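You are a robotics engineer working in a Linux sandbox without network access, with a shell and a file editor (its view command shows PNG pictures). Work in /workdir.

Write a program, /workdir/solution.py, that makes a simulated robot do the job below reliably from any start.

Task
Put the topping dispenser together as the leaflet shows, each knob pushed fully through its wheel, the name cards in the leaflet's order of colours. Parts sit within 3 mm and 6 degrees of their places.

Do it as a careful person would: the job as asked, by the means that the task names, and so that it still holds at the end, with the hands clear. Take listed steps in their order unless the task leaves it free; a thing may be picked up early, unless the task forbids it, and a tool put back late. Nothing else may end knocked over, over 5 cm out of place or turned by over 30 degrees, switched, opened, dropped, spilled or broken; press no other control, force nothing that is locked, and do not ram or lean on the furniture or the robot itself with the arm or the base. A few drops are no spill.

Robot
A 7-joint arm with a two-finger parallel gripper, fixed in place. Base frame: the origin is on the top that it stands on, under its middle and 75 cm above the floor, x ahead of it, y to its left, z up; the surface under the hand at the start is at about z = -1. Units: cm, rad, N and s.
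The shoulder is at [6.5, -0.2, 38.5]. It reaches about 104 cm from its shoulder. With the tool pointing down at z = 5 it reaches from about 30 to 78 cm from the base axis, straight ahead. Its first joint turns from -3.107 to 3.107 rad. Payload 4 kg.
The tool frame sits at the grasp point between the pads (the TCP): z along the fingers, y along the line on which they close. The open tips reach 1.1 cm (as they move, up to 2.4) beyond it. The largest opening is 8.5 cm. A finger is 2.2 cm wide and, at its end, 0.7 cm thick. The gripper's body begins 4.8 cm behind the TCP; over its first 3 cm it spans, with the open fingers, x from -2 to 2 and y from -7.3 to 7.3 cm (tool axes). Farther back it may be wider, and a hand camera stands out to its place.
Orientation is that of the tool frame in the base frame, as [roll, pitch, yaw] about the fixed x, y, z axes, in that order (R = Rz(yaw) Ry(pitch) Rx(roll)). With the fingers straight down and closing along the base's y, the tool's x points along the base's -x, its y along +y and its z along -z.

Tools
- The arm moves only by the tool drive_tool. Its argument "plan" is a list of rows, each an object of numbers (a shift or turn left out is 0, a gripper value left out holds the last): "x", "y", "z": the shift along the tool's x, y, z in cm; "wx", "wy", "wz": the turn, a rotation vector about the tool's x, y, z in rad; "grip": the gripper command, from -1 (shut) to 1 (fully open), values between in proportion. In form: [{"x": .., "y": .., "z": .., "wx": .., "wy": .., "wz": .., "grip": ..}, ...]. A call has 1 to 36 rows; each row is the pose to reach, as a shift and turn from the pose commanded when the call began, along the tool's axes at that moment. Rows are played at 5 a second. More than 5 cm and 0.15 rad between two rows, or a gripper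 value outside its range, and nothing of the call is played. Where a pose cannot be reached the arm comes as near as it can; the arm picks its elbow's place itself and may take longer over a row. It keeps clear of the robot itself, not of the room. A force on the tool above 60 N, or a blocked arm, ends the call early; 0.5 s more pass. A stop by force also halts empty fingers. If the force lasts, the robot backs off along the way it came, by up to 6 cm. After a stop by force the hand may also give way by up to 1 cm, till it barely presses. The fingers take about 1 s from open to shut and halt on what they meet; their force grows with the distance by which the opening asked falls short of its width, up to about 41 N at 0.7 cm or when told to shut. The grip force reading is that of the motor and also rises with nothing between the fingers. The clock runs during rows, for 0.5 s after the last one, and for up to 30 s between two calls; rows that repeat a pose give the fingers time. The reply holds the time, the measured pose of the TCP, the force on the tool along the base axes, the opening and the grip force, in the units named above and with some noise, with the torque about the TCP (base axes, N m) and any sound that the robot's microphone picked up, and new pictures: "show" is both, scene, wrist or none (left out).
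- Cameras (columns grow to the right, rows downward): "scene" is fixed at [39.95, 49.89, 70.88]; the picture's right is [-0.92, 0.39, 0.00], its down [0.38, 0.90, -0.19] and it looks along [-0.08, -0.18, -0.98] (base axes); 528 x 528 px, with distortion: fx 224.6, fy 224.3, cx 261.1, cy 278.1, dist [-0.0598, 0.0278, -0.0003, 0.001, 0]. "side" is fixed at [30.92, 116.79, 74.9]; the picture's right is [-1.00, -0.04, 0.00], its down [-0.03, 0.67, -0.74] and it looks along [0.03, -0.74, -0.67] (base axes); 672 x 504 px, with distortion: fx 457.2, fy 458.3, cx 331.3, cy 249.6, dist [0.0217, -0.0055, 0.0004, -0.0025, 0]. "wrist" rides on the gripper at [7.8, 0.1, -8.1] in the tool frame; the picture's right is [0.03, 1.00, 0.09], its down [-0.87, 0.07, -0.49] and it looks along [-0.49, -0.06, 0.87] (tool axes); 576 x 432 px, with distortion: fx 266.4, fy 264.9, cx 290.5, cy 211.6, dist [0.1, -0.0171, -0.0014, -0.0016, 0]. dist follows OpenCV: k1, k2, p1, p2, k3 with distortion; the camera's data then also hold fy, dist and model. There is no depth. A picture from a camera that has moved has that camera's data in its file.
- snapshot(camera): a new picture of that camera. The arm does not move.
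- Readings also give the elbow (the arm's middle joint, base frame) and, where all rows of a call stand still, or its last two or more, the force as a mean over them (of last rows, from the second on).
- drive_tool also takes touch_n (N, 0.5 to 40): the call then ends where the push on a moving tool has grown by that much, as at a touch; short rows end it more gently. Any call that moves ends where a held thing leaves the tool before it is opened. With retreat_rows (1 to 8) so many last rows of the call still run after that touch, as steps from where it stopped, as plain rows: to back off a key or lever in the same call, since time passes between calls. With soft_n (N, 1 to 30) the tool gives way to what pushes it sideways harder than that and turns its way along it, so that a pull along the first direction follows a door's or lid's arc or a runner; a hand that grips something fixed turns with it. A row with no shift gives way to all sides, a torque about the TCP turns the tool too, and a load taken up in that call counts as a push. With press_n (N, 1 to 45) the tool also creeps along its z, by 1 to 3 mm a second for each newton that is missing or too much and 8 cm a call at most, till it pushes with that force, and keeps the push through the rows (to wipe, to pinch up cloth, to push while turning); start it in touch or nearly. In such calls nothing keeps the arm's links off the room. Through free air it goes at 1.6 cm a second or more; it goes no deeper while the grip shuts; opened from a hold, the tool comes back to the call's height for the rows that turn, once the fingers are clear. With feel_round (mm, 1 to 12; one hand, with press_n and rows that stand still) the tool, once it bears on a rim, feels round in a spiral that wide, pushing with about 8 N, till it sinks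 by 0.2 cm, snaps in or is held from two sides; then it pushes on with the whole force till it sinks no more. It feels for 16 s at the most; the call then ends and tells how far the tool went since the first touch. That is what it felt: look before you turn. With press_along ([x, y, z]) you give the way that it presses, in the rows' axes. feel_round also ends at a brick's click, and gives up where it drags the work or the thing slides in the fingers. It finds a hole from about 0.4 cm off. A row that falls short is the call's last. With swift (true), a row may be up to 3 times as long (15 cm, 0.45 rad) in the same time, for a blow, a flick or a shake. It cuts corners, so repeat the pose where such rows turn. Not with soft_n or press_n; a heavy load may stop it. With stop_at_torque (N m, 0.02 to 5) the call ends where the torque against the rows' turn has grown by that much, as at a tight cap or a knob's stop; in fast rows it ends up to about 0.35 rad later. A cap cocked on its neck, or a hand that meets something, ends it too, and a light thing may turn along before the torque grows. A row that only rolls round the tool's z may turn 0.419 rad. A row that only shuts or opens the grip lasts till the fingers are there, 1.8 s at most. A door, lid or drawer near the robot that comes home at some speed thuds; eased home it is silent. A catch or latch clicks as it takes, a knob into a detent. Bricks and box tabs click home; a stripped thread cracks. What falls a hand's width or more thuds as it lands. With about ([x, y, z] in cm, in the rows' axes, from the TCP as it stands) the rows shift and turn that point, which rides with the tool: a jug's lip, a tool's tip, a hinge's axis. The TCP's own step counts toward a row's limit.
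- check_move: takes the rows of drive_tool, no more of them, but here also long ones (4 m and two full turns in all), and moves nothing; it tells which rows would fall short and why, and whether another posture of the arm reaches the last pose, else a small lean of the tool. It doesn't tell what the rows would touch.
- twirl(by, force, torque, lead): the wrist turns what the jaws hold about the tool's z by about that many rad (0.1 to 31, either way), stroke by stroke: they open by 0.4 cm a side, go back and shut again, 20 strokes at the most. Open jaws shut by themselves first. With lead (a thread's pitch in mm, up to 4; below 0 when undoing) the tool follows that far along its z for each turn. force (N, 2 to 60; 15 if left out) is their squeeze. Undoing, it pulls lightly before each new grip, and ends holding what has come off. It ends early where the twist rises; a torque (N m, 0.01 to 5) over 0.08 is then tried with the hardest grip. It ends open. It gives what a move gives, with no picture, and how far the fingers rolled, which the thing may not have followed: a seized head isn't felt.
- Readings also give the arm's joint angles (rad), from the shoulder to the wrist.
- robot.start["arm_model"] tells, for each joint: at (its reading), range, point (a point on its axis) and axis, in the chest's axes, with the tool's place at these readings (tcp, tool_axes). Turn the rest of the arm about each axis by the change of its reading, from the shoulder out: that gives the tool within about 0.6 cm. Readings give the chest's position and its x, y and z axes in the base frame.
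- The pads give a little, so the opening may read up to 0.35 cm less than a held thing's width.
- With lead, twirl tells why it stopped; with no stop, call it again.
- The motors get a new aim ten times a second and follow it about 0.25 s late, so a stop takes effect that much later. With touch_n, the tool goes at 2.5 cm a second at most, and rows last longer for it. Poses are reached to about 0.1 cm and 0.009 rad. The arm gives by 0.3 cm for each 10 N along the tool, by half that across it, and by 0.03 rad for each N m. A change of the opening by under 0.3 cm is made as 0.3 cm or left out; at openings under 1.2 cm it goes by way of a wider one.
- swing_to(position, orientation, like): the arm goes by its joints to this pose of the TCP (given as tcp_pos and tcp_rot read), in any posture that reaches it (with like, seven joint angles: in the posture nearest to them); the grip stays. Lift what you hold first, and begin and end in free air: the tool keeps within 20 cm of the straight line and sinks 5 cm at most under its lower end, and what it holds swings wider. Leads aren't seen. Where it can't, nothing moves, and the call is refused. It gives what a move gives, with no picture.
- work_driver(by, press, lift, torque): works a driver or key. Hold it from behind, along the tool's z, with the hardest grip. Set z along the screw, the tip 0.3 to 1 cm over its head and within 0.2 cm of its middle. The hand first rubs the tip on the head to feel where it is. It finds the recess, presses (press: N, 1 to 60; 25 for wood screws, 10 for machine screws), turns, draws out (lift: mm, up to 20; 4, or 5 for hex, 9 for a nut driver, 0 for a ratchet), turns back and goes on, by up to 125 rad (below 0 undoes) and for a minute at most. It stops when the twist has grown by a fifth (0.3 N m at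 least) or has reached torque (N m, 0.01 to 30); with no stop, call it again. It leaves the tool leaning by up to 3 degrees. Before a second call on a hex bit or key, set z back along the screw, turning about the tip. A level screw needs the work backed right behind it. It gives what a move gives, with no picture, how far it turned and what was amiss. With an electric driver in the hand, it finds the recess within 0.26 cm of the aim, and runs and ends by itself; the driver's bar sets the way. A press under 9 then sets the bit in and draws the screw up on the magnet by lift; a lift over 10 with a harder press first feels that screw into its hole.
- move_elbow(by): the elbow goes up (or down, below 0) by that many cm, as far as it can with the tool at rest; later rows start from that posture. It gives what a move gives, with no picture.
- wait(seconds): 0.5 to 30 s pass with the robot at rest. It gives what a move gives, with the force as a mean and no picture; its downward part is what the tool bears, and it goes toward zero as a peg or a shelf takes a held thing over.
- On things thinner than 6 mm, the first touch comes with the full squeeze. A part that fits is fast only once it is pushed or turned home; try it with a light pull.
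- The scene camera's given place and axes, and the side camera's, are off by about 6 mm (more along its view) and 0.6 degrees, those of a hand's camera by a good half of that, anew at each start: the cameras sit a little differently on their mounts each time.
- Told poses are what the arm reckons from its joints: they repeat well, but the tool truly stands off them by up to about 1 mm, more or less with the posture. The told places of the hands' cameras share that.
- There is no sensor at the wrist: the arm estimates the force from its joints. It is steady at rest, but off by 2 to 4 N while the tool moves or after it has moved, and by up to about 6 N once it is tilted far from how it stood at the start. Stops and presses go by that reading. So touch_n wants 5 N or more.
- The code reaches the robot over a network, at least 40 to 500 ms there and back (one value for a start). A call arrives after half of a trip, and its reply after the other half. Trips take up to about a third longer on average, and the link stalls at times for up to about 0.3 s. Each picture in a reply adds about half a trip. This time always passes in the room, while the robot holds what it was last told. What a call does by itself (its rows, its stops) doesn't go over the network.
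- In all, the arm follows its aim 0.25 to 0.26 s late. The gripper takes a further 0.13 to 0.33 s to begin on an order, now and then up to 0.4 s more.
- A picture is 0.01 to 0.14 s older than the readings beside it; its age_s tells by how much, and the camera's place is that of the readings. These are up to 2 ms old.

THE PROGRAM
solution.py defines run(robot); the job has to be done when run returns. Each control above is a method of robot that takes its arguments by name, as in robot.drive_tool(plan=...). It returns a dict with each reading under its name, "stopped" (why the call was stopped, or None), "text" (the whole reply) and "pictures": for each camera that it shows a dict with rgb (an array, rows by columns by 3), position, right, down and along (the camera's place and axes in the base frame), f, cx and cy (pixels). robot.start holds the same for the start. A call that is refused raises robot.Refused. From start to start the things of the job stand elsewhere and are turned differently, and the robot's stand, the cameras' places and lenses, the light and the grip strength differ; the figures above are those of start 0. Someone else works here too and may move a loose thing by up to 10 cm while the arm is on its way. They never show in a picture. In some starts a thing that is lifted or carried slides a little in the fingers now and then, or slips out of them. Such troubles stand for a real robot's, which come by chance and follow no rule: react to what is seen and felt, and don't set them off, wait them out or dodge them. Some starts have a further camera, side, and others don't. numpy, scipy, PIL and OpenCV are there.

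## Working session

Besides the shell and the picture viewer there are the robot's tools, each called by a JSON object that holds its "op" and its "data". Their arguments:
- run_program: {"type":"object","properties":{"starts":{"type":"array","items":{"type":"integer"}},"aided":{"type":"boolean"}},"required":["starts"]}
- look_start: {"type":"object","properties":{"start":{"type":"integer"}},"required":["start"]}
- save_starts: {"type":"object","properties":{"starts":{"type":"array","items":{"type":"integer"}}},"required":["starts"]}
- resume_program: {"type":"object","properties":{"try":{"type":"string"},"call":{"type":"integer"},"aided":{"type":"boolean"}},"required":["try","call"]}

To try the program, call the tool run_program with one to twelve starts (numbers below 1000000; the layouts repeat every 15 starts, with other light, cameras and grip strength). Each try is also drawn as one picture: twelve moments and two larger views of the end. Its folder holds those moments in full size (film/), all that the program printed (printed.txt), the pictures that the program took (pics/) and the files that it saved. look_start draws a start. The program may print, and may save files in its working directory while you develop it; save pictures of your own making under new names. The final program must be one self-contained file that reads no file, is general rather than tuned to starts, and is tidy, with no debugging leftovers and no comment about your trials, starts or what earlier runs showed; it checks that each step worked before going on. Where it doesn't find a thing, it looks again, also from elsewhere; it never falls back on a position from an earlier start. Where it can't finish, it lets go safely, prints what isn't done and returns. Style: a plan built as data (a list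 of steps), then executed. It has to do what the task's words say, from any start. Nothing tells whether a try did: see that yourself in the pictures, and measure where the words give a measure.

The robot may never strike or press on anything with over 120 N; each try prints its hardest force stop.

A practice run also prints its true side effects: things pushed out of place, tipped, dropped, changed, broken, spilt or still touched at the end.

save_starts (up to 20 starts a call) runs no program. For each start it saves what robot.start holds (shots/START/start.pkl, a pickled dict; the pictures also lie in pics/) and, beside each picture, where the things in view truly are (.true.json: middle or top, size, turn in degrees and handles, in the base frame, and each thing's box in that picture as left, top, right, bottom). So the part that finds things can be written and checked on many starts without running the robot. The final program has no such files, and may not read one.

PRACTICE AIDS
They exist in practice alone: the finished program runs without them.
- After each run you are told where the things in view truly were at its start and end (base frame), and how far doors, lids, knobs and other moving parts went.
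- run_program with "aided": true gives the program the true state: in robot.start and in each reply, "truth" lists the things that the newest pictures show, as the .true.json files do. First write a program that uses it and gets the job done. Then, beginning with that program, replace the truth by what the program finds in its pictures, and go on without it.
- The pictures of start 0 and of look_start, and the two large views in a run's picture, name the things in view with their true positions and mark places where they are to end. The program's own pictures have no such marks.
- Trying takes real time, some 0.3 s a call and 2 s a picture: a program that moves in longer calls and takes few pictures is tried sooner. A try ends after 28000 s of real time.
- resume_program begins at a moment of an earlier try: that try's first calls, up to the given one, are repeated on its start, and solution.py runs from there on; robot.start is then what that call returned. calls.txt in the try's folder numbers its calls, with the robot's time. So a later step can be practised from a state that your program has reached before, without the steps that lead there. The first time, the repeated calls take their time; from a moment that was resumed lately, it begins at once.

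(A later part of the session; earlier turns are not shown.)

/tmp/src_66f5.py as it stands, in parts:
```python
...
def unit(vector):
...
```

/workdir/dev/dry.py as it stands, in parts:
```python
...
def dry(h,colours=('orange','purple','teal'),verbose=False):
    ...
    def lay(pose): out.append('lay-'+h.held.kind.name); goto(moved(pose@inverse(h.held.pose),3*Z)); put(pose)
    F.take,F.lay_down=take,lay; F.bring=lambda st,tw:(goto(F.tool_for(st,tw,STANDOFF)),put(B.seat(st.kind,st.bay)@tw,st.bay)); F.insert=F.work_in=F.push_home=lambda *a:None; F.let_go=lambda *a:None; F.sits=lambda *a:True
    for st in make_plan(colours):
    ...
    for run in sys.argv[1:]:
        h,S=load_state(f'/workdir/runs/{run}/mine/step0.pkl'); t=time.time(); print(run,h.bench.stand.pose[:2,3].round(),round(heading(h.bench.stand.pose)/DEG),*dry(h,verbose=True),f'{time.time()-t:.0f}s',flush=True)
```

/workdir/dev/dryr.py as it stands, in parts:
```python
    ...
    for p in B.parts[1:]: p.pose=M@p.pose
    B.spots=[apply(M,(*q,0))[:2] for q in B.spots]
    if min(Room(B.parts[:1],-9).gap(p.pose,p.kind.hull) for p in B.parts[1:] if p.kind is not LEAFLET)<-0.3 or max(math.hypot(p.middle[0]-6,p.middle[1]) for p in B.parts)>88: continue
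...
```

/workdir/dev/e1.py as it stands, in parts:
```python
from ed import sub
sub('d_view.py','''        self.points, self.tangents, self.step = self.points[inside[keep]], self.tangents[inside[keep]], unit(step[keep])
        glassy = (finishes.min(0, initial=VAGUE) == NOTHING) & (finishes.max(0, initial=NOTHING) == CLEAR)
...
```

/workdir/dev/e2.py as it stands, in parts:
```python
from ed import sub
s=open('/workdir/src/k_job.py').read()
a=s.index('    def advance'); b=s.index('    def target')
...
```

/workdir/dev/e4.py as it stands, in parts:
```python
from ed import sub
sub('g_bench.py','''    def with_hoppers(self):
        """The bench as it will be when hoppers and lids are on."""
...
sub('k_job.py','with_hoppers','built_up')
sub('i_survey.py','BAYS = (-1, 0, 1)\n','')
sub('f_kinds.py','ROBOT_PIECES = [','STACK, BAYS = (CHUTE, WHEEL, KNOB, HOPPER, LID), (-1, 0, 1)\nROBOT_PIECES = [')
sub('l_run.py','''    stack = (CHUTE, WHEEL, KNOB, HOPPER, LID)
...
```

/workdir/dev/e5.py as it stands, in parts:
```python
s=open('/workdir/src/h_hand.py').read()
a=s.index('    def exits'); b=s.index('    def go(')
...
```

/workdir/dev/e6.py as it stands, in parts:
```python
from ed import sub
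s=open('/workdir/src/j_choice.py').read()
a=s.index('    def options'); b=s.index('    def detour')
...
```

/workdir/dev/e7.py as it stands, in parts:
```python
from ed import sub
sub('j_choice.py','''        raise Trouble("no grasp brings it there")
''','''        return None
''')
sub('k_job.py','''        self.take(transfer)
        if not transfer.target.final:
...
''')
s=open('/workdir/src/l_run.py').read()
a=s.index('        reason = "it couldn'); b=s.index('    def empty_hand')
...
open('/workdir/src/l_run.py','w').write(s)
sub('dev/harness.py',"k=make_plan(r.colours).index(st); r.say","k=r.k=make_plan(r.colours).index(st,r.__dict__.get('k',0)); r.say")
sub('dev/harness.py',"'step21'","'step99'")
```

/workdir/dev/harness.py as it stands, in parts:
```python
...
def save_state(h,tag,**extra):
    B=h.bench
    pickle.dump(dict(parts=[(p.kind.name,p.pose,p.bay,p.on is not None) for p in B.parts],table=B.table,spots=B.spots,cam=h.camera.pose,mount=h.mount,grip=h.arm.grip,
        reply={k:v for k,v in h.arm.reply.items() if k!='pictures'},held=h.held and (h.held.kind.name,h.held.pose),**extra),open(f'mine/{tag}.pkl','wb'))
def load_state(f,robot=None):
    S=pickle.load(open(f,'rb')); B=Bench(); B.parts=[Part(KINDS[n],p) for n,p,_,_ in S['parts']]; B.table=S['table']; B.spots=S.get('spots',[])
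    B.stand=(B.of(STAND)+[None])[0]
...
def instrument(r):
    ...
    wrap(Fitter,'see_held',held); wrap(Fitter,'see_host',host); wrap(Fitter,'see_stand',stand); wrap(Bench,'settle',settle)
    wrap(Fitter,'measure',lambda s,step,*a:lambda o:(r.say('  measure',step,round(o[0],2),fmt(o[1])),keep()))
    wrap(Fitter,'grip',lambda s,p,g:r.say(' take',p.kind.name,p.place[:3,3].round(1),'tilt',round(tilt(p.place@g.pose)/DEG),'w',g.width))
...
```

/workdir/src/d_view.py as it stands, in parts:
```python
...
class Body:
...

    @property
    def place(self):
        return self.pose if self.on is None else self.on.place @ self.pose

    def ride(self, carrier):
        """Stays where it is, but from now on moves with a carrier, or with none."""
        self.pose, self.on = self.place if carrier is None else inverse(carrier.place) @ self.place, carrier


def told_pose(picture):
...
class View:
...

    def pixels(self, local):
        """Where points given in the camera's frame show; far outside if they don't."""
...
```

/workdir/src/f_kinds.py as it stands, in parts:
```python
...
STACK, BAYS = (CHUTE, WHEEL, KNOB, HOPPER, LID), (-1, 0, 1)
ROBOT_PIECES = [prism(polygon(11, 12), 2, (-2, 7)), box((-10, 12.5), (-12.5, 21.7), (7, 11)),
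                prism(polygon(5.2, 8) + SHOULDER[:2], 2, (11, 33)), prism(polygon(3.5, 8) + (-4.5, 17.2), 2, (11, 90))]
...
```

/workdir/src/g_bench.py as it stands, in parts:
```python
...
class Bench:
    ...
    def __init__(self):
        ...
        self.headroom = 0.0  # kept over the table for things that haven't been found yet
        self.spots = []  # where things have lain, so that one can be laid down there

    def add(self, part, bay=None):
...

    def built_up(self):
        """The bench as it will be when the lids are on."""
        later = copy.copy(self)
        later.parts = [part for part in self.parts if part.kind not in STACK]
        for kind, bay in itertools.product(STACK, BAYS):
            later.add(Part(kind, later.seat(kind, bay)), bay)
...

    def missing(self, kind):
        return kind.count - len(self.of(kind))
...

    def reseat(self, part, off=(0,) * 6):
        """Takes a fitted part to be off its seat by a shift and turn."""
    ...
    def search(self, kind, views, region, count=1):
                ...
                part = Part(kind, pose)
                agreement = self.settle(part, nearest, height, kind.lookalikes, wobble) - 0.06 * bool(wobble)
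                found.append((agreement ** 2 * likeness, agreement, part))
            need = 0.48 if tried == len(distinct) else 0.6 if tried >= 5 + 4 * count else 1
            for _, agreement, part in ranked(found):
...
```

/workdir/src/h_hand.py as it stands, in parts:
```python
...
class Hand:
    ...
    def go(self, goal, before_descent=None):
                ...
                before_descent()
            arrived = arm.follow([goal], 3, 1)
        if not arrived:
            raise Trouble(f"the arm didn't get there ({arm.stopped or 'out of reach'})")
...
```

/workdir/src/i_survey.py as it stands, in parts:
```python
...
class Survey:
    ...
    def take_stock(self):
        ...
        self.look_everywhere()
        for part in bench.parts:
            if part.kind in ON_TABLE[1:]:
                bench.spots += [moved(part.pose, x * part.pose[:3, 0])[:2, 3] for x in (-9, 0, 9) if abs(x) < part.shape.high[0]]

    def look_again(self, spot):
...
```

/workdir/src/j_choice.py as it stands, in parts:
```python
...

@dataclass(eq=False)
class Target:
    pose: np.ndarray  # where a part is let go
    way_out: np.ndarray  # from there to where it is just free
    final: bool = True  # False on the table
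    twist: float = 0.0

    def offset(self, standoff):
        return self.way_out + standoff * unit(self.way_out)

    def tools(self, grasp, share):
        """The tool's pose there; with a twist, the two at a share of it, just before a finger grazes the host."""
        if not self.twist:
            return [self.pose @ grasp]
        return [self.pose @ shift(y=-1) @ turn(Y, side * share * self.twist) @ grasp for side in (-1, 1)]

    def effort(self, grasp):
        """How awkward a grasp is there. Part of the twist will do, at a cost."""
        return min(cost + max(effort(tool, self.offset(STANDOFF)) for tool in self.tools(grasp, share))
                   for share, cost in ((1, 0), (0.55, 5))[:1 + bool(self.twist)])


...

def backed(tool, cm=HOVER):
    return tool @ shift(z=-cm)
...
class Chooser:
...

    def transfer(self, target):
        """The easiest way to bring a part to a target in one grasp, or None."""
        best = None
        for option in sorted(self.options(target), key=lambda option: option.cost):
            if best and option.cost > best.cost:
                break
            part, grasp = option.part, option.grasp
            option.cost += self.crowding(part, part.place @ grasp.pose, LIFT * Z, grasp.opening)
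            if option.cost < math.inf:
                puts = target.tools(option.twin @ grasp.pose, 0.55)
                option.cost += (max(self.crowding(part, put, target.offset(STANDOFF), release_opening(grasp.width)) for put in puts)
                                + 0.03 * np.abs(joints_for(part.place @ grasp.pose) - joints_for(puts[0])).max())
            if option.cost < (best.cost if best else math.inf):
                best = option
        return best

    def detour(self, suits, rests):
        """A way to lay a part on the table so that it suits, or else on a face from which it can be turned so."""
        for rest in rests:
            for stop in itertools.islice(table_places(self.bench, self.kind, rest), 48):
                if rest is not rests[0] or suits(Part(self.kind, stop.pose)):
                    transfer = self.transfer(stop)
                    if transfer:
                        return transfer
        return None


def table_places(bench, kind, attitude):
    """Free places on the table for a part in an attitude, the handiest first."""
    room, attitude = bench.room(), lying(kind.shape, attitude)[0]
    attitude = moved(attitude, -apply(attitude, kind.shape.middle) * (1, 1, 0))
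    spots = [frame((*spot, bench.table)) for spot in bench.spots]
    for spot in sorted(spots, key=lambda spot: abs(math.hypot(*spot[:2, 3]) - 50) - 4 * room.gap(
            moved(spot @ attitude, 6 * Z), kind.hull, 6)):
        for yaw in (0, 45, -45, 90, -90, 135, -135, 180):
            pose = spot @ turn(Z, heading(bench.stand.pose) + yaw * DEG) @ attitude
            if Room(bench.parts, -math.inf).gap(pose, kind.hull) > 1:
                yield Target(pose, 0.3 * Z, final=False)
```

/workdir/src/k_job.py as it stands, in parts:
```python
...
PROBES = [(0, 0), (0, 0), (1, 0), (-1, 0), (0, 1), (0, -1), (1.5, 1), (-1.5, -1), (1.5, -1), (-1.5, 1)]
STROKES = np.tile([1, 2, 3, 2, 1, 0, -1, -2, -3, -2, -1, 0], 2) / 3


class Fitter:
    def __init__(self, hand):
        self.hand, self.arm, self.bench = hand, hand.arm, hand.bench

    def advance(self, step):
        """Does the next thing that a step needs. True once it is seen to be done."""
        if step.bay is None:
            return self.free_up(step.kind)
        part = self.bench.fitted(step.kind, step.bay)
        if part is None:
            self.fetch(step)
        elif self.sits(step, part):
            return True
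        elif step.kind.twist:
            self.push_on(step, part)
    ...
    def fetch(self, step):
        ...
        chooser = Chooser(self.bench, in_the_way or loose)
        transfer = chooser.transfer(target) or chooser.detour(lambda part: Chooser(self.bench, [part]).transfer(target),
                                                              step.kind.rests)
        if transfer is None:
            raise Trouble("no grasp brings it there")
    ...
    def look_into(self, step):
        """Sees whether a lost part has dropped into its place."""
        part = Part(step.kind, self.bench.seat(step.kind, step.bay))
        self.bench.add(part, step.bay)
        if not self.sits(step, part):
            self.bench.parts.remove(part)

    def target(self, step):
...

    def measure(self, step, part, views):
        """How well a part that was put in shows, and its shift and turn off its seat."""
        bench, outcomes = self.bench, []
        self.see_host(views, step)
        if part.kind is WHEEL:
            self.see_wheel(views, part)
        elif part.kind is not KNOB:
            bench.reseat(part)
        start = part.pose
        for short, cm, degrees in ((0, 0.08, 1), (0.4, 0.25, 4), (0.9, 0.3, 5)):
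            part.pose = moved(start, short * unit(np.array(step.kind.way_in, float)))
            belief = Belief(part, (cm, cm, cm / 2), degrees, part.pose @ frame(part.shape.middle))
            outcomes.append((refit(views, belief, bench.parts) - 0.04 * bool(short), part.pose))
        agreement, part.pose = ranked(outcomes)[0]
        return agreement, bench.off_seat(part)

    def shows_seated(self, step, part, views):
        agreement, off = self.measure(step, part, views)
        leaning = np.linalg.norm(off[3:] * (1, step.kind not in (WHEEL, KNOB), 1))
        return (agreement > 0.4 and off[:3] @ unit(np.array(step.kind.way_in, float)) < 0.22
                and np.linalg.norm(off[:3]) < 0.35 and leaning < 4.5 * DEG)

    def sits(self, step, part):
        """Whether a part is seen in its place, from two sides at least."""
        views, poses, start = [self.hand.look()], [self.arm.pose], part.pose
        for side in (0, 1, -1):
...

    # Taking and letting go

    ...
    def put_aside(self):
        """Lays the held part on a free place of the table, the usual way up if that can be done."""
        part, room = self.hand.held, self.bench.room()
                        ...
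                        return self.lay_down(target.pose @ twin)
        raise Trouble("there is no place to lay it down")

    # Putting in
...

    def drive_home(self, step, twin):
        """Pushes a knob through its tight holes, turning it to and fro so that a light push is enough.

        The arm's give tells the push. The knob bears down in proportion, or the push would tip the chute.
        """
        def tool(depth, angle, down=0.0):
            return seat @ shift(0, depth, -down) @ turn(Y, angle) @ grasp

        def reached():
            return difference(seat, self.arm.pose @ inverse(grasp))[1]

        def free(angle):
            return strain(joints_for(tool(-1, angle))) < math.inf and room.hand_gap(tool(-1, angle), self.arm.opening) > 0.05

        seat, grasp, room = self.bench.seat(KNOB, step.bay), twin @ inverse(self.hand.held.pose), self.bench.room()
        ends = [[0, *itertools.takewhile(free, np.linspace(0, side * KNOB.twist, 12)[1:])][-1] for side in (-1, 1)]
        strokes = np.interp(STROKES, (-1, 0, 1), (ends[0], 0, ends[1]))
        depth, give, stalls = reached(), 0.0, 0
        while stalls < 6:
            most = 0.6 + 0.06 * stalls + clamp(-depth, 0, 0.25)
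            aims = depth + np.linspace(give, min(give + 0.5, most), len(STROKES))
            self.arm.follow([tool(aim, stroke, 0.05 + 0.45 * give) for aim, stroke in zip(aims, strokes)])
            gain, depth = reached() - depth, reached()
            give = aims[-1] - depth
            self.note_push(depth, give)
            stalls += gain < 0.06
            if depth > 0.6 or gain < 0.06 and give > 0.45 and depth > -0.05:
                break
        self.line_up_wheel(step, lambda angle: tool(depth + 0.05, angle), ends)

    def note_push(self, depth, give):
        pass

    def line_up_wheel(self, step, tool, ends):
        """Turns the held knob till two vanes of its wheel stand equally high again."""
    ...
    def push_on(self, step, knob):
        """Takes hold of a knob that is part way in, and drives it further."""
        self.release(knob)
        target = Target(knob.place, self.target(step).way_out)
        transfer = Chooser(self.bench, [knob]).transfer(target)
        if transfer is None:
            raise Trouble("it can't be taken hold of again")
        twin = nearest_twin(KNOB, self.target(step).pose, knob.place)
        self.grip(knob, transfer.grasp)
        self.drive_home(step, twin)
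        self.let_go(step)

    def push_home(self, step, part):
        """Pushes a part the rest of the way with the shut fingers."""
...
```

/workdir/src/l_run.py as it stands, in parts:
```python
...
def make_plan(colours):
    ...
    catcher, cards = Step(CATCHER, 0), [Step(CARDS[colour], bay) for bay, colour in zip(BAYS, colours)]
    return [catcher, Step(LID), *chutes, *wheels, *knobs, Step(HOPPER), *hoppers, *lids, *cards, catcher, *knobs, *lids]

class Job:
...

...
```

{"op": "resume_program", "data": {"try": "032_start44", "call": 258}}

```text
start 44: the program ran to its end; ended at 755 s after 42 calls; force stops 0; side effects: td knob1 is still touched; td chute2 is still touched; picture: runs/037_start44/film.png
truly, at the start (base frame, cm): topping dispenser stand middle [22.5, 20.6, 4.0], turned 105.0 degrees; crumb catcher middle [39.7, 18.6, 0.5], turned 100.0 degrees; granola name card middle [27.1, 50.2, 1.8], turned -82.0 degrees; wheel chute middle [11.9, 46.4, 3.0], turned 108.0 degrees; portion wheel middle [14.1, 54.2, 1.8], turned 97.0 degrees; dispenser knob middle [33.2, 50.3, 2.0], turned 111.0 degrees; topping hopper middle [48.6, -19.6, 5.5], turned 109.0 degrees; hopper lid middle [46.5, -4.9, 1.4], turned 106.0 degrees; raisins name card middle [26.1, 57.7, 1.8], turned 96.0 degrees; wheel chute middle [32.5, 39.8, 3.0], turned 45.0 degrees; portion wheel middle [8.8, 64.8, 1.8], turned 58.0 degrees; dispenser knob middle [32.7, 58.6, 2.0], turned 98.0 degrees; topping hopper middle [32.0, -18.2, 5.5], turned 105.0 degrees; hopper lid middle [33.2, -3.4, 1.4], turned 81.0 degrees; almonds name card middle [25.1, 65.2, 1.8], turned -82.0 degrees; wheel chute middle [46.3, 44.1, 3.0], turned 91.0 degrees
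truly, at the end (base frame, cm): topping dispenser stand middle [22.4, 20.6, 4.1], turned 105.0 degrees; crumb catcher middle [23.6, 20.8, 1.2], turned 105.0 degrees; granola name card middle [27.0, 50.3, 1.8], turned -83.0 degrees; wheel chute middle [23.8, 10.1, 10.1], turned 105.0 degrees; dispenser knob middle [25.2, 10.4, 11.8], turned 105.0 degrees; topping hopper middle [48.6, -19.6, 5.5], turned 109.0 degrees; hopper lid middle [46.5, -4.9, 1.4], turned 106.0 degrees; raisins name card middle [26.1, 57.7, 1.8], turned 96.0 degrees; wheel chute middle [23.4, 41.9, 2.5], turned -78.0 degrees; portion wheel middle [20.9, 20.1, 12.0], turned 105.0 degrees; dispenser knob middle [22.5, 20.6, 11.9], turned 105.0 degrees; topping hopper middle [32.0, -18.2, 5.5], turned 105.0 degrees; hopper lid middle [33.2, -3.4, 1.4], turned 81.0 degrees; almonds name card middle [25.1, 65.3, 1.8], turned -83.0 degrees; wheel chute middle [21.1, 20.1, 10.1], turned 105.0 degrees; portion wheel middle [47.1, 58.4, 1.8], turned 70.0 degrees
g.00 at -5.01 F [ 1. -3. 1.] | st .02 | ch z.08 p-1.6 | wh z-.31 p.5 s-3 | kn x.00 z.03 p3.2 y.8
g.03 at -4.74 F [ 2. -2. 1.] | st -.01 | ch z.05 p-.9 | wh z-.09 p-1.0 s5 | kn x.01 z.06 p4.0 y1.2
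g.13 at -4.53 F [ 1. -5. 2.] | st -.01 | ch z.03 p-.6 | wh z-.12 p-.7 s20 | kn x.03 z.08 p4.1 y1.3
g.27 at -4.37 F [ . -6. 4.] | st -.02 | ch z.10 p-2.2 | wh z-.10 p1.0 s15 | kn x.04 z.09 p4.7 y1.6
g.25 at -4.05 F [ 2. -5. 3.] | st .03 | ch z.05 p-1.3 | wh z.00 p1.0 s25 | kn x.04 z.10 p4.7 y2.0
g.21 at -3.72 F [ 1. -5. 2.] | st .02 | ch z.08 p-1.7 | wh z-.02 p1.3 s31 | kn x.03 z.08 p4.4 y2.3
g.24 at -3.44 F [-1. -7. 2.] | st .01 | ch z.06 p-1.6 | wh z.03 p1.1 s31 | kn x.03 z.06 p4.4 y2.3
g.21 at -3.12 F [ 1. -6. 1.] | st .04 | ch z.07 p-1.7 | wh z.05 p1.3 s31 | kn x.03 z.06 p4.8 y2.0
g.25 at -2.85 F [ . -5. 3.] | st .03 | ch z.05 p-1.1 | wh z.09 p1.7 s35 | kn x.03 z.07 p5.2 y1.9
g.29 at -2.59 F [ . -5. 3.] | st .03 | ch z.05 p-1.1 | wh z.15 p2.3 s33 | kn x.03 z.06 p5.3 y2.1
g.32 at -2.32 F [-. -7. 3.] | st .02 | ch z.01 p-.4 | wh z.19 p2.2 s34 | kn x.01 z.07 p5.3 y2.2
g.31 at -2.03 F [ . -5. 2.] | st .03 | ch z.03 p-.4 | wh z.20 p2.8 s34 | kn x-.00 z.08 p4.8 y2.2
g.31 at -1.74 F [-1. -5. 2.] | st .03 | ch z.04 p-.6 | wh z.19 p3.6 s34 | kn x-.04 z.11 p3.7 y2.2
g.34 at -1.48 F [-2. -5. 3.] | st .04 | ch z.02 p-.3 | wh z.23 p4.2 s34 | kn x-.04 z.10 p2.9 y2.3
g.34 at -1.23 F [ 1. -6. 3.] | st .04 | ch z.01 p-.2 | wh z.27 p5.5 s35 | kn x-.04 z.08 p2.5 y2.1
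g.31 at -.93 F [ . -8. 3.] | st .03 | ch z.04 p-.6 | wh z.28 p6.5 s35 | kn x-.07 z.08 p1.8 y1.8
g.33 at -.67 F [-. -6. 3.] | st .04 | ch z.04 p-.6 | wh z.31 p6.9 s34 | kn x-.09 z.06 p1.2 y1.4
g.31 at -.38 F [-1. -7. 4.] | st .06 | ch z.05 p-1.0 | wh z.35 p8.0 s34 | kn x-.10 z.07 p1.2 y.8
g.34 at -.12 F [ 1. -7. 4.] | st .09 | ch z.07 p-1.4 | wh z.38 p9.2 s34 | kn x-.08 z.09 p1.1 y.4
g.51 at -.03 F [ 1. -1.  5.] | st .14 | ch z.10 p-2.2 | wh z.40 p1.1 s34 | kn x-.08 z.09 p.8 y.3
g.55 at .03 F [ . -12.  9.] | st .17 | ch z.12 p-2.7 | wh z.41 p1.6 s34 | kn x-.09 z.08 p.2 y.2
```

```bash
cd /workdir/dev; grep -h "measure knob" ../runs/02[89]*/log.txt ../runs/032*/log.txt | cut -c1-90; python - <<'E'
from harness import *
run='032_start44'; h,_=scene_at(run,244); ims=[]
k=h.bench.fitted(KNOB,-1)
for n in (242,244):
    _,v=scene_at(run,n); ims.append(overlay(v,[k],h.bench.parts,sc=4))
mont(ims,2,1,'a.png')
E
```

```text
[244 597s]   measure knob (left) 0.46 -0.05 -0.11 -0.05 / 1.0 2.9 -0.2
[308 797s]   measure knob (middle) 0.24 0.09 -5.97 -0.21 / -1.5 -0.2 1.0
[310 803s]   measure knob (middle) 0.27 -0.35 -7.29 -0.41 / 1.7 -3.2 2.5
[312 808s]   measure knob (middle) 0.25 -0.21 -7.17 -0.52 / -1.6 -0.2 0.7
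[340 898s]   measure knob (middle) 0.16 0.07 -0.57 0.07 / -5.1 0.3 -0.4
[342 904s]   measure knob (middle) 0.18 -0.15 -0.50 0.02 / -4.1 0.4 -3.4
[344 908s]   measure knob (middle) 0.21 0.02 -0.38 0.03 / -2.6 0.3 -0.3
[397 1082s]   measure knob (middle) 0.31 -0.19 -5.15 0.00 / -0.4 0.1 -0.5
[399 1092s]   measure knob (middle) 0.31 -0.20 -5.09 0.01 / -0.0 0.1 -0.0
[401 1096s]   measure knob (middle) 0.26 -0.13 -5.08 -0.02 / -0.2 0.1 -0.2
[635 1637s]   measure knob (left) 0.38 -0.13 -0.15 -0.05 / 1.1 2.9 0.3
[638 1648s]   measure knob (left) 0.36 -0.14 -0.18 -0.05 / 1.1 2.9 0.4
[640 1657s]   measure knob (left) 0.49 -0.09 -0.13 -0.07 / 1.2 2.9 0.3
```

View /workdir/v/a.png

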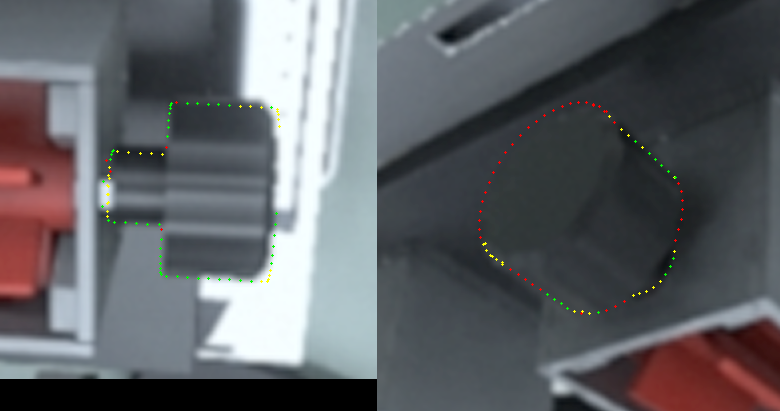

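```bash
cd /workdir/dev; python - <<'E'
from ed import *
# ---- knob
s=open('/workdir/src/k_job.py').read()
a=s.index('    def drive_home('); b=s.index('    def note_push(')
s=s[:a]+'''    def drive_home(self, step, twin):
        """Pushes a knob through its tight holes, turning it to and fro so that a light push is enough.

        The arm's give tells the push. The knob has to bear down meanwhile, or it would tip the chute,
        and the hand dips by as much as the knob then yields between the pads.
        """
        def tool(depth, angle, down=0.0):
            dip = np.interp(depth, (-5.4, -4.8, -2.2, -0.7), (1, 4.5, 4.5, 1)) * DEG
            return seat @ shift(0, depth + KNOB_HEAD, -down) @ turn(X, -dip) @ shift(y=-KNOB_HEAD) @ turn(Y, angle) @ grasp

        def reached():
            return difference(seat, self.arm.pose @ inverse(grasp))[1]

        def free(angle):
            return strain(joints_for(tool(-1, angle))) < math.inf and room.hand_gap(tool(-1, angle), self.arm.opening) > 0

        seat, grasp, room = self.bench.seat(KNOB, step.bay), twin @ inverse(self.hand.held.pose), self.bench.room()
        ends = [[0, *itertools.takewhile(free, np.linspace(0, side * KNOB.twist, 12)[1:])][-1] for side in (-1, 1)]
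        strokes = np.interp(STROKES, (-1, 0, 1), (ends[0], 0, ends[1]))
        depth, give, stalls = reached(), 0.0, 0
        while stalls < 9 and depth < 0.6:
            aims = depth + np.linspace(give, min(give + 0.35, 0.6 + 0.02 * stalls), len(strokes))
            self.arm.follow([tool(aim, stroke, 0.05 + 0.45 * give) for aim, stroke in zip(aims, strokes)], rest=1)
            gain, depth = reached() - depth, reached()
            give = max(aims[-1] - depth, 0)
            self.note_push(depth, give)
            if gain < 0.1 and give > 0.4 and depth > -0.15:
                break
            if gain < 0.05:
                stalls += 1
                give *= bool(stalls % 3)
        self.line_up_wheel(step, lambda angle: tool(depth + 0.1, angle, 0.05), ends)

'''+s[b:]
a=s.index('    def measure('); b=s.index('    # Taking and letting go')
s=s[:a]+'''    def measure(self, step, part, views):
        """How well a part that was put in shows, at its seat or on its way there."""
        bench, outcomes = self.bench, []
        self.see_host(views, step)
        spin = self.see_wheel(views, part)[1] if part.kind is WHEEL else bench.off_seat(part)[4] * (part.kind is KNOB)
        for k, (offset, cm, degrees) in enumerate(shortfalls(step.kind)):
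            bench.reseat(part, difference(np.eye(4), offset @ turn(Y, spin)))
            belief = Belief(part, (cm, cm, cm / 2), degrees, part.pose @ frame(part.shape.middle))
            outcomes.append((refit(views, belief, bench.parts) - 0.04 * bool(k), part.pose))
        agreement, part.pose = ranked(outcomes)[0]
        return agreement

    def inspect(self, step, part):
        """Looks at a part that was put in, from two sides at least. False if it doesn't show at all."""
        views, poses, start = [self.hand.look()], [self.arm.pose], part.pose
        for direction in FROM_ABOVE if step.kind is KNOB else FROM_THE_FRONT:
            part.pose = start
            views.append(self.hand.look_at(part.middle, 22, unlike(poses, self.bench.stand.pose[:3, :3] @ direction)))
            poses.append(self.arm.pose)
            seen = self.measure(step, part, views) > 0.4
            if seen and self.bench.seated(part):
                break
        return seen

'''+s[b:]
open('/workdir/src/k_job.py','w').write(s)
sub('k_job.py','''STROKES = np.tile([1, 2, 3, 2, 1, 0, -1, -2, -3, -2, -1, 0], 2) / 3
''','''STROKES = np.tile([1, 2, 3, 2, 1, 0, -1, -2, -3, -2, -1, 0], 2) / 3
FROM_THE_FRONT = [(0, 1, -0.8), (1, 1, -0.8), (-1, 1, -0.8)]
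FROM_ABOVE = [(0.7, 0.1, -1), (-0.7, 0.1, -1), (0, 0.1, -1)]


def shortfalls(kind):
    """How a part may stand off its seat: offsets, each with its spread in cm and degrees. The first is none."""
    out, hole = unit(np.array(kind.way_in, float)), shift(y=KNOB_SHOULDER)
    offsets = [(frame(short * out), cm, degrees) for short, cm, degrees in ((0, 0.08, 1), (0.4, 0.25, 4), (0.9, 0.3, 5))]
    if kind is KNOB:
        offsets += [(hole @ turn(X, droop * DEG) @ inverse(hole) @ frame(short * out), 0.3, 4)
                    for short in np.arange(1.6, 5.3, 0.7) for droop in (0, 10, 20)]
    return offsets
''')
sub('k_job.py','''        elif self.sits(step, part):
            return True
''','''        elif not self.inspect(step, part):
            self.bench.parts.remove(part)
            raise Trouble("it doesn't show in its place")
        elif self.bench.seated(part):
            return True
''')
sub('k_job.py','''        """Sees whether a lost part has dropped into its place."""
        part = Part(step.kind, self.bench.seat(step.kind, step.bay))
        self.bench.add(part, step.bay)
        if not self.sits(step, part):
            self.bench.parts.remove(part)
''','''        """Sees whether a lost part has stayed in its place, or part way in."""
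        part = Part(step.kind, self.bench.seat(step.kind, step.bay))
        self.bench.add(part, step.bay)
        with contextlib.suppress(Trouble):
            if self.inspect(step, part):
                return
        self.bench.parts.remove(part)
''')
sub('g_bench.py','''    def reseat(self''','''    def seated(self, part):
        off = self.off_seat(part)
        leaning = np.linalg.norm(off[3:] * (1, part.kind not in (WHEEL, KNOB), 1))
        return off[:3] @ unit(np.array(part.kind.way_in)) < 0.22 and np.linalg.norm(off[:3]) < 0.35 and leaning < 4.5 * DEG

    def reseat(self''')
sub('l_run.py','''                self.survey.look_again(spot)
                if self.bench.missing(step.kind) and step.bay in BAYS and not self.bench.fitted(step.kind, step.bay):
                    self.fitter.look_into(step)
''','''                if bench.missing(step.kind) and step.bay in BAYS and not bench.fitted(step.kind, step.bay) \\
                        and math.dist(spot[:2], bench.seat(step.kind, step.bay)[:2, 3]) < 20:
                    self.fitter.look_into(step)
                self.survey.look_again(spot)
''')
sub('l_run.py','''        spot = self.hand.arm.pose[:3, 3]
''','''        bench, spot = self.bench, self.hand.arm.pose[:3, 3]
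''')
sub('l_run.py','*cards, catcher, *knobs, *lids]','*cards, catcher, *lids]')
sub('dev/harness.py',"lambda s,step,*a:lambda o:(r.say('  measure',step,round(o[0],2),fmt(o[1])),keep())","lambda s,step,p,*a:lambda o:(r.say('  measure',step,round(o,2),fmt(s.bench.off_seat(p))),keep())")
E
python - <<'E'
from harness import *
import types
# drooping knob from the recorded views
run='032_start44'; h,_=scene_at(run,269); B=h.bench; F=Fitter(h); st=Step(KNOB,0)
V={n:scene_at(run,n)[1] for n in (269,271,273)}
for ns in ((269,),(269,273),(269,271,273)):
    p=Part(KNOB,B.seat(KNOB,0)); B.add(p,0); t=time.time(); print(ns,round(F.measure(st,p,[V[n] for n in ns]),2),fmt(B.off_seat(p)),round(time.time()-t,1)); B.parts.remove(p)
# no knob there
h,_=scene_at(run,206); B=h.bench; F=Fitter(h); p=Part(KNOB,B.seat(KNOB,0)); B.add(p,0); print('none',F.measure(st,p,[scene_at(run,n)[1] for n in (204,206)]),fmt(B.off_seat(p)))
E
```

```text
(269,) 0.62 -0.04 -4.21 -1.10 / 21.3 -1.3 1.3 0.8
(269, 273) 0.71 -0.06 -4.50 -1.36 / 29.2 -0.3 1.1 1.4
(269, 271, 273) 0.72 -0.06 -4.51 -1.36 / 29.3 -0.7 0.8 2.0
none 0.25908496292378513 -0.17 -1.59 -0.03 / 9.0 -0.3 0.1
```

```bash
cd /workdir/dev; python - <<'E'
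from ed import *
sub('k_job.py','for droop in (0, 10, 20)]','for droop in (0, 12, 24)]')
sub('k_job.py','''        self.release(knob)
        target = Target(knob.place, self.target(step).way_out)
        transfer = Chooser(self.bench, [knob]).transfer(target)
        if transfer is None:
            raise Trouble("it can't be taken hold of again")
        twin = nearest_twin(KNOB, self.target(step).pose, knob.place)
        self.grip(knob, transfer.grasp)
        self.drive_home(step, twin)
        self.let_go(step)
''','''        self.release(knob)
        target = self.target(step)
        x, y, z = apply(inverse(knob.place) @ target.pose, KNOB_SHOULDER * Y)
        transfer = Chooser(self.bench, [knob]).transfer(target)
        if transfer is None or math.hypot(x, z) > 0.45 or y > KNOB_TIP - 0.3:
            raise Trouble("it can't be driven further")
        self.grip(knob, transfer.grasp)
        self.arm.follow([target.pose @ shift(y=KNOB_SHOULDER - y) @ transfer.twin @ inverse(knob.pose)], 0.2, rest=1)
        self.drive_home(step, transfer.twin)
        self.let_go(step)
''')
# ---- choice
s=open('/workdir/src/j_choice.py').read()
a=s.index('@dataclass\nclass Transfer'); b=s.index('def backed(')
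s=s[:a]+'''@dataclass
class Transfer:
    part: Part
    grasp: Grasp
    target: Target
    twin: np.ndarray
    cost: float

    def stations(self):
        """Where the hand takes the part and where it lets go: its pose, its way from there and its opening."""
        return [(self.part.place @ self.grasp.pose, LIFT * Z, self.grasp.opening)] + [
            (tool, self.target.offset(STANDOFF), release_opening(self.grasp.width))
            for tool in self.target.tools(self.twin @ self.grasp.pose, 0.55)]

    def meets(self, other):
        """Whether the hand or the part would run into another part."""
        room = Room([other], -math.inf)
        return self.target.barred(self.part.kind, room) or any(crowding(*at, room) == math.inf for at in self.stations())


'''+s[b:]
a=s.index('    def transfer(self'); 
s=s[:a]+'''    def transfer(self, target):
        """The easiest way to bring a part to a target in one grasp, or None."""
        bars = [part for part in self.bench.strays() if target.barred(self.kind, Room([part], -math.inf))]
        best, least = None, math.inf
        for option in sorted(self.options(target), key=lambda option: option.cost):
            if option.cost < least and all(bar is option.part for bar in bars):
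                take, *puts = option.stations()
                option.cost += self.crowding(option.part, *take)
                if option.cost < least:
                    option.cost += (max(self.crowding(option.part, *put) for put in puts)
                                    + 0.03 * np.abs(joints_for(take[0]) - joints_for(puts[0][0])).max())
                if option.cost < least:
                    best, least = option, option.cost
        return best

    def unblock(self, target):
        """A way to lay aside another part that is in the way of a transfer to a target, or None."""
        strays = self.bench.strays()
        wanted = Chooser(self.bench.without(strays), self.parts).transfer(target)
        for stray in strays if wanted else ():
            if stray is not wanted.part and wanted.meets(stray):
                transfer = Chooser(self.bench, [stray]).detour(lambda laid: not wanted.meets(laid), stray.kind.rests[:1])
                if transfer:
                    return transfer
        return None

    def detour(self, suits, rests):
        """A way to lay a part on the table so that it suits, or else on a face from which it can be turned so."""
        for rest in rests:
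            for stop in itertools.islice(table_places(self.bench, self.kind, rest), 80):
                if rest is not rests[0] or suits(Part(self.kind, stop.pose)):
                    transfer = self.transfer(stop)
                    if transfer:
                        return transfer
        return None


def table_places(bench, kind, attitude):
    """Free places on the table for a part in an attitude: handy and roomy ones first, and well spread."""
    def dislike(spot):
        return abs(math.hypot(*spot[:2]) - 52) - 3 * min(cdist([spot[:2]], taken).min(), 12)

    parts = bench.parts + [Part(DOORSTEP, bench.stand.pose)]
    taken = np.vstack([bench.foreign] + [apply(part.place, part.kind.hull.skin) for part in parts])[:, :2]
    room, attitude, spots = Room(parts, -math.inf), lying(kind.shape, attitude)[0], sorted(bench.spots, key=dislike)
    attitude = moved(attitude, -apply(attitude, kind.shape.middle) * (1, 1, 0))
    while spots:
        for yaw in (0, 45, -45, 90, -90, 135, -135, 180):
            pose = frame(spots[0]) @ turn(Z, heading(bench.stand.pose) + yaw * DEG) @ attitude
            if room.gap(pose, kind.hull) > 1 and kind.hull.distance(apply(inverse(pose), bench.foreign)).min() > 3:
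                yield Target(pose, 0.3 * Z, final=False)
        spots = [spot for spot in spots if math.dist(spot, spots[0]) > 7]
'''
open('/workdir/src/j_choice.py','w').write(s)
sub('j_choice.py','''    def tools(self, grasp''','''    def barred(self, kind, room):
        """Whether a part of a kind would run into something on its way in."""
        return any(room.gap(moved(self.pose, share * self.offset(STANDOFF)), kind.hull) < 0.1 for share in (0, 0.5, 1))

    def tools(self, grasp''')
sub('k_job.py','''        transfer = chooser.transfer(target) or chooser.detour(lambda part: Chooser(self.bench, [part]).transfer(target),
                                                              step.kind.rests)
''','''        transfer = (chooser.transfer(target) or chooser.unblock(target)
                    or chooser.detour(lambda part: Chooser(self.bench, [part]).transfer(target), step.kind.rests))
''')
sub('f_kinds.py','ROBOT_PIECES = [','''BEFORE_STAND = Shape([box(17, (-14, -7), (0, 1))])
DOORSTEP = Kind("room to work in", BEFORE_STAND, BEFORE_STAND, range(0))
ROBOT_PIECES = [''')
# ---- bench
sub('g_bench.py','''        self.spots = []  # where things have lain, so that one can be laid down there
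''','''        self.spots = np.zeros((0, 3))  # points of the table on which only things of the job have been seen
        self.foreign = np.zeros((0, 3))  # points that are taken by other things, off the table or unseen
''')
sub('g_bench.py','''    def built_up(self):
        """The bench as it will be when the lids are on."""
        later = copy.copy(self)
        later.parts = [part for part in self.parts if part.kind not in STACK]
''','''    def without(self, parts):
        other = copy.copy(self)
        other.parts = [part for part in self.parts if part not in parts]
        return other

    def built_up(self):
        """The bench as it will be when the lids are on."""
        later = self.without([part for part in self.parts if part.kind in STACK])
''')
sub('g_bench.py','''    def missing(self, kind):''','''    def strays(self):
        """The loose parts that may be laid elsewhere on the table."""
        return [part for kind in (LID, CHUTE, WHEEL, HOPPER) for part in self.loose(kind)]

    def missing(self, kind):''')
sub('g_bench.py','''                agreement = self.settle(part, nearest, height, kind.lookalikes, wobble) - 0.06 * bool(wobble)
''','''                agreement = self.settle(part, nearest, height, kind.lookalikes, wobble) - 0.06 * bool(wobble)
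                agreement -= 0.12 * (cdist([part.middle[:2]], self.foreign[:, :2]) < 1.5).any()
''')
sub('i_survey.py','''        for part in bench.parts:
            if part.kind in ON_TABLE[1:]:
                bench.spots += [moved(part.pose, x * part.pose[:3, 0])[:2, 3] for x in (-9, 0, 9) if abs(x) < part.shape.high[0]]
''','''        self.map_table()

    def map_table(self):
        """Finds where the table is bare, but for the things of the job: there it shows even and in its tint."""
        bench = self.bench
        points = bench.tiles(*(np.array(WORK_AREA) + (-8, 8)), 2)
        seen, bare = np.zeros((2, len(points)))
        for view in self.views:
            sight, pixels = points - view.pose[:3, 3], view.project(points)
            open_to_view = view.shows(pixels) & (unit(sight)[:, 2] < -0.6)
            for offset in np.c_[polygon(1.2, 4), np.zeros(4)]:
                open_to_view &= view.expect(points + offset, bench.parts + view.riders)[1] == NOTHING
            seen += open_to_view
            bare += open_to_view & (sample(view.table_mask, pixels[None])[0] > 0)
        own = np.min([part.kind.hull.distance(apply(inverse(part.place), points)) for part in bench.parts
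                      if part.kind not in (ROBOT, LEAFLET)], 0) < 3
        free = own | (bare > 0.45 * seen)
        bench.spots, bench.foreign = points[free], points[~free]
''')
sub('d_view.py','''    def pixels(self, local):''','''    @property
    def table_mask(self):
        """Where the picture is even and has the table's tint."""
        colours, window = cv2.blur(self.levelled, (3, 3)), np.ones((7, 7), np.uint8)
        spread = cv2.morphologyEx(np.log(colours[..., 1] + 0.05), cv2.MORPH_GRADIENT, window)
        return np.uint8((np.linalg.norm(tint(colours) - tint(TABLE), axis=2) < 0.06) & (spread < 0.12)
                        & (colours[..., 1] > 0.35))

    def pixels(self, local):''')
sub('dev/harness.py',"spots=B.spots,","spots=B.spots,foreign=B.foreign,")
sub('dev/harness.py',"B.spots=S.get('spots',[])","B.spots=S.get('spots',[]); B.foreign=S.get('foreign',B.foreign)")
E
cat > remap.py <<'E'
from harness import *
ims=[]
for run in sys.argv[1:]:
    f=f'/workdir/runs/{run}/mine/step0.pkl'; h,S=load_state(f); B=h.bench; V=all_views(run,h.camera); sv=Survey(h); sv.views=[v for n,v in V.items() if n<=S['n']]
    t=time.time(); sv.map_table(); print(run,len(sv.views),round(time.time()-t,1),len(B.spots))
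    for g in glob.glob(f'/workdir/runs/{run}/mine/step*.pkl')+glob.glob(f'/workdir/runs/{run}/mine/again*.pkl'):
        S=pickle.load(open(g,'rb')); S['spots'],S['foreign']=B.spots,B.foreign; pickle.dump(S,open(g,'wb'))
    k=5; xs=np.arange(-62,70,1/k); ys=np.arange(34,-52,-1/k); P=apply(B.stand.pose,np.stack([*np.meshgrid(xs,ys),np.zeros((len(ys),len(xs)))],-1)); im=np.zeros(P.shape,np.uint8); best=np.zeros(P.shape[:2])
    for v in sv.views[:14]:
        px=v.project(P); w=-unit(P-v.pose[:3,3])[...,2]*v.shows(px)*(px[...,1]<260); m=w>best; im[m]=sample(v.rgb,px)[m]; best[m]=w[m]
    q=lambda p:(int((p[0]+62)*k),int((34-p[1])*k))
    for p in apply(inverse(B.stand.pose),B.foreign): cv2.circle(im,q(p),1,(255,0,0),-1)
    for i,t in enumerate(itertools.islice(table_places(B,LID,np.eye(4)),0,64,8)): cv2.putText(im,str(i),q(apply(inverse(B.stand.pose),t.pose[:3,3])),0,0.5,(0,0,255),2)
    ims.append(im)
mont(ims,2,1,'a.png')
E
python remap.py 032_start39 032_start44 031_start33 031_start36
```

```text
032_start39 19 1.1 1398
032_start44 19 1.1 1468
031_start33 19 1.1 1392
031_start36 33 1.9 1623
```

View /workdir/v/a.png

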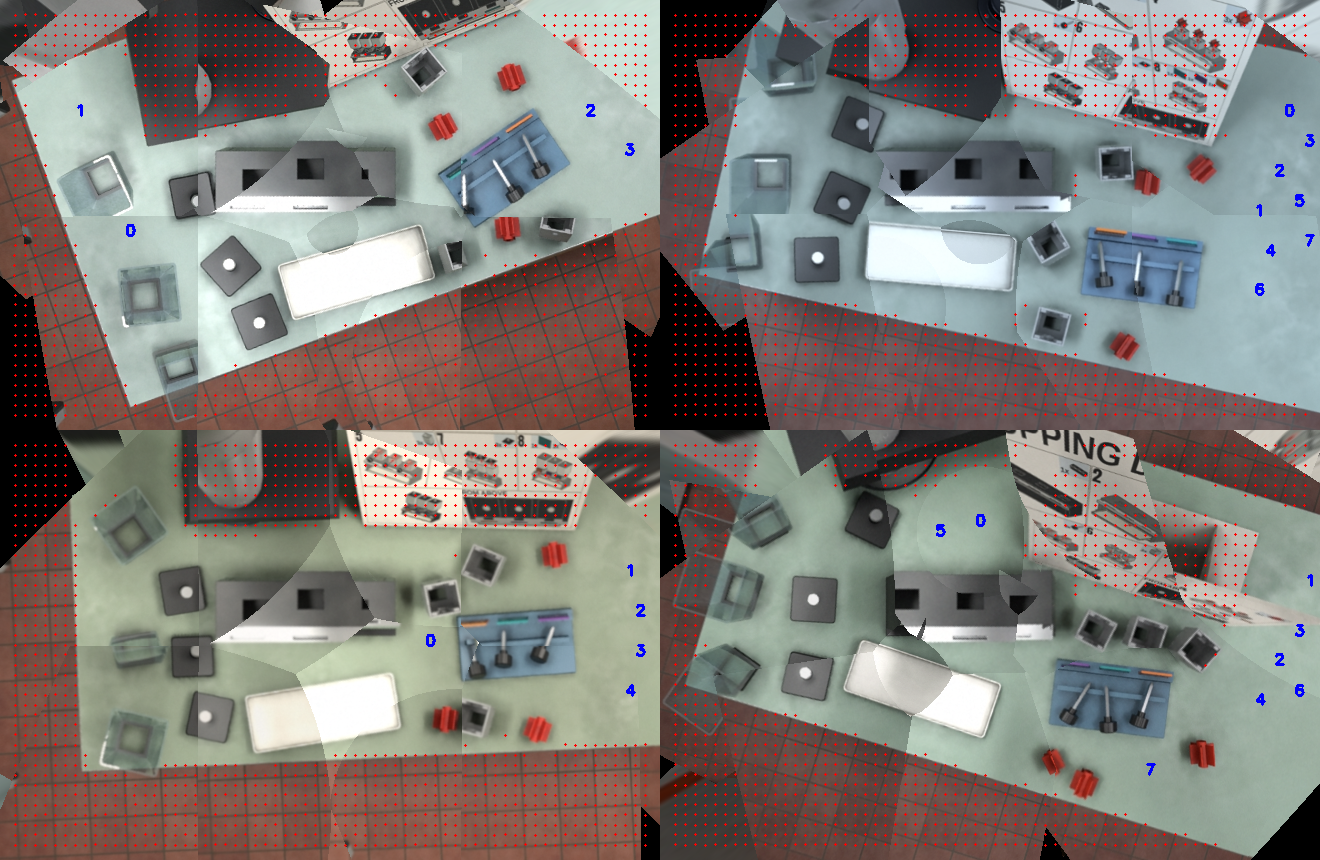

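```bash
cd /workdir/dev; python - <<'E'
from ed import *
sub('h_hand.py','''            arrived = arm.follow([goal], 3, 1)
''','''            high = [pose for pose in steps_between(down, goal, 1) if self.lowest(pose) > self.bench.table + 13]
            arrived = arm.follow(high[-1:], 3) and arm.follow([goal], 3, 1, touch_n=15)
''')
sub('k_job.py','''        """Lays the held part on a free place of the table, the usual way up if that can be done."""''','''        """Lays the held part on a free place of the table, the usual way up if that can be done; else where it is."""''')
sub('k_job.py','''        raise Trouble("there is no place to lay it down")
''','''        self.arm.follow([moved(self.arm.pose, (self.bench.table - self.hand.lowest(self.arm.pose)) * Z)], 0.4, touch_n=6)
        self.let_go()
''')
sub('dev/dry.py','F.sits=lambda *a:True','F.inspect=lambda *a:True')
sub('dev/dryr.py','B.spots=[apply(M,(*q,0))[:2] for q in B.spots]','B.spots=apply(M,B.spots); B.foreign=apply(M,B.foreign)')
E
python remap.py 030_start0 030_start1 031_start32 031_start34 031_start35 031_start37 >/dev/null; (python dry.py 032_start39 032_start44 030_start0 030_start1 031_start32 > /tmp/d1 2>&1 & python dry.py 031_start33 031_start34 031_start36 031_start37 >/tmp/d2 2>&1; wait); cat /tmp/d1 /tmp/d2
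```

```text
032_start39 [24. 19.] 79 lid0.4 lay-lid crum0.7 chut2.6 chut0.6 chut1.2 whee1.9 whee1.0 whee0.9 knob6.6 knob3.4 knob2.1 hopp0.4 hopp0.2 hopp0.6 lid0.4 lid0.2 lid0.9 oran3.8 purp3.0 teal1.9 8s
032_start44 [21. 20.] 105 chut0.5 lay-chute crum0.6 chut0.6 chut0.5 chut0.2 whee1.3 whee1.3 whee1.1 knob1.8 knob2.0 knob2.7 hopp0.1 hopp0.1 hopp0.8 lid0.2 lid0.4 lid2.1 oran2.3 purp3.0 teal3.4 7s
030_start0 [27. 28.] 101 lid2.6 lay-lid crum0.5 chut0.3 chut0.2 chut0.8 whee0.9 whee2.4 whee3.3 lay-wheel whee0.6 knob1.4 knob1.8 knob4.8 hopp0.1 hopp0.1 hopp0.4 lid0.3 lid2.8 lid6.7 oran2.5 purp4.2 teal3.2 8s
030_start1 [27. 22.] 84 crum0.6 chut0.8 chut0.1 chut0.2 whee1.2 whee1.5 whee2.4 knob1.9 knob1.9 knob1.8 hopp0.1 hopp0.1 hopp0.4 lid0.1 lid0.1 lid0.8 oran2.5 purp2.1 teal3.4 8s
031_start32 [35. 14.] 47 crum0.6 chut1.3 chut0.9 chut3.8 whee1.5 whee0.9 whee1.9 knob5.5 knob1.8 knob1.4 hopp0.1 hopp0.2 hopp0.3 lid0.1 lid0.2 lid0.9 oran4.0 purp3.0 teal1.7 8s
031_start33 [27. 13.] 88 lid0.1 lay-lid crum0.5 chut0.7 chut0.7 chut0.2 whee1.2 whee0.9 whee2.9 knob1.5 knob2.0 knob1.7 hopp0.2 hopp0.1 hopp0.8 lid0.2 lid0.0 lid0.6 oran2.3 purp4.4 teal1.6 9s
031_start34 [25. 23.] 89 crum0.5 chut0.9 chut0.2 chut0.9 whee1.1 whee0.8 whee5.6 knob2.1 knob1.8 knob2.7 hopp0.1 hopp0.1 hopp1.3 lid0.1 lid0.2 lid1.6 oran2.8 purp3.7 teal1.6 7s
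031_start36 [37.  6.] 72 crum0.7 chut0.4 chut0.3 chut0.4 whee1.0 whee1.5 whee5.3 knob1.1 knob1.5 knob1.7 hopp0.2 hopp0.3 hopp0.4 lid0.1 lid0.1 lid2.7 oran4.0 purp2.7 teal1.8 8s
031_start37 [31. 16.] 81 lid0.7 lay-lid crum0.6 chut0.5 chut0.1 chut0.1 whee0.9 whee0.7 whee1.3 knob1.6 knob1.6 knob1.6 hopp0.1 hopp0.2 hopp0.4 lid0.1 lid0.6 lid0.6 oran2.4 purp2.9 teal1.6 7s
```

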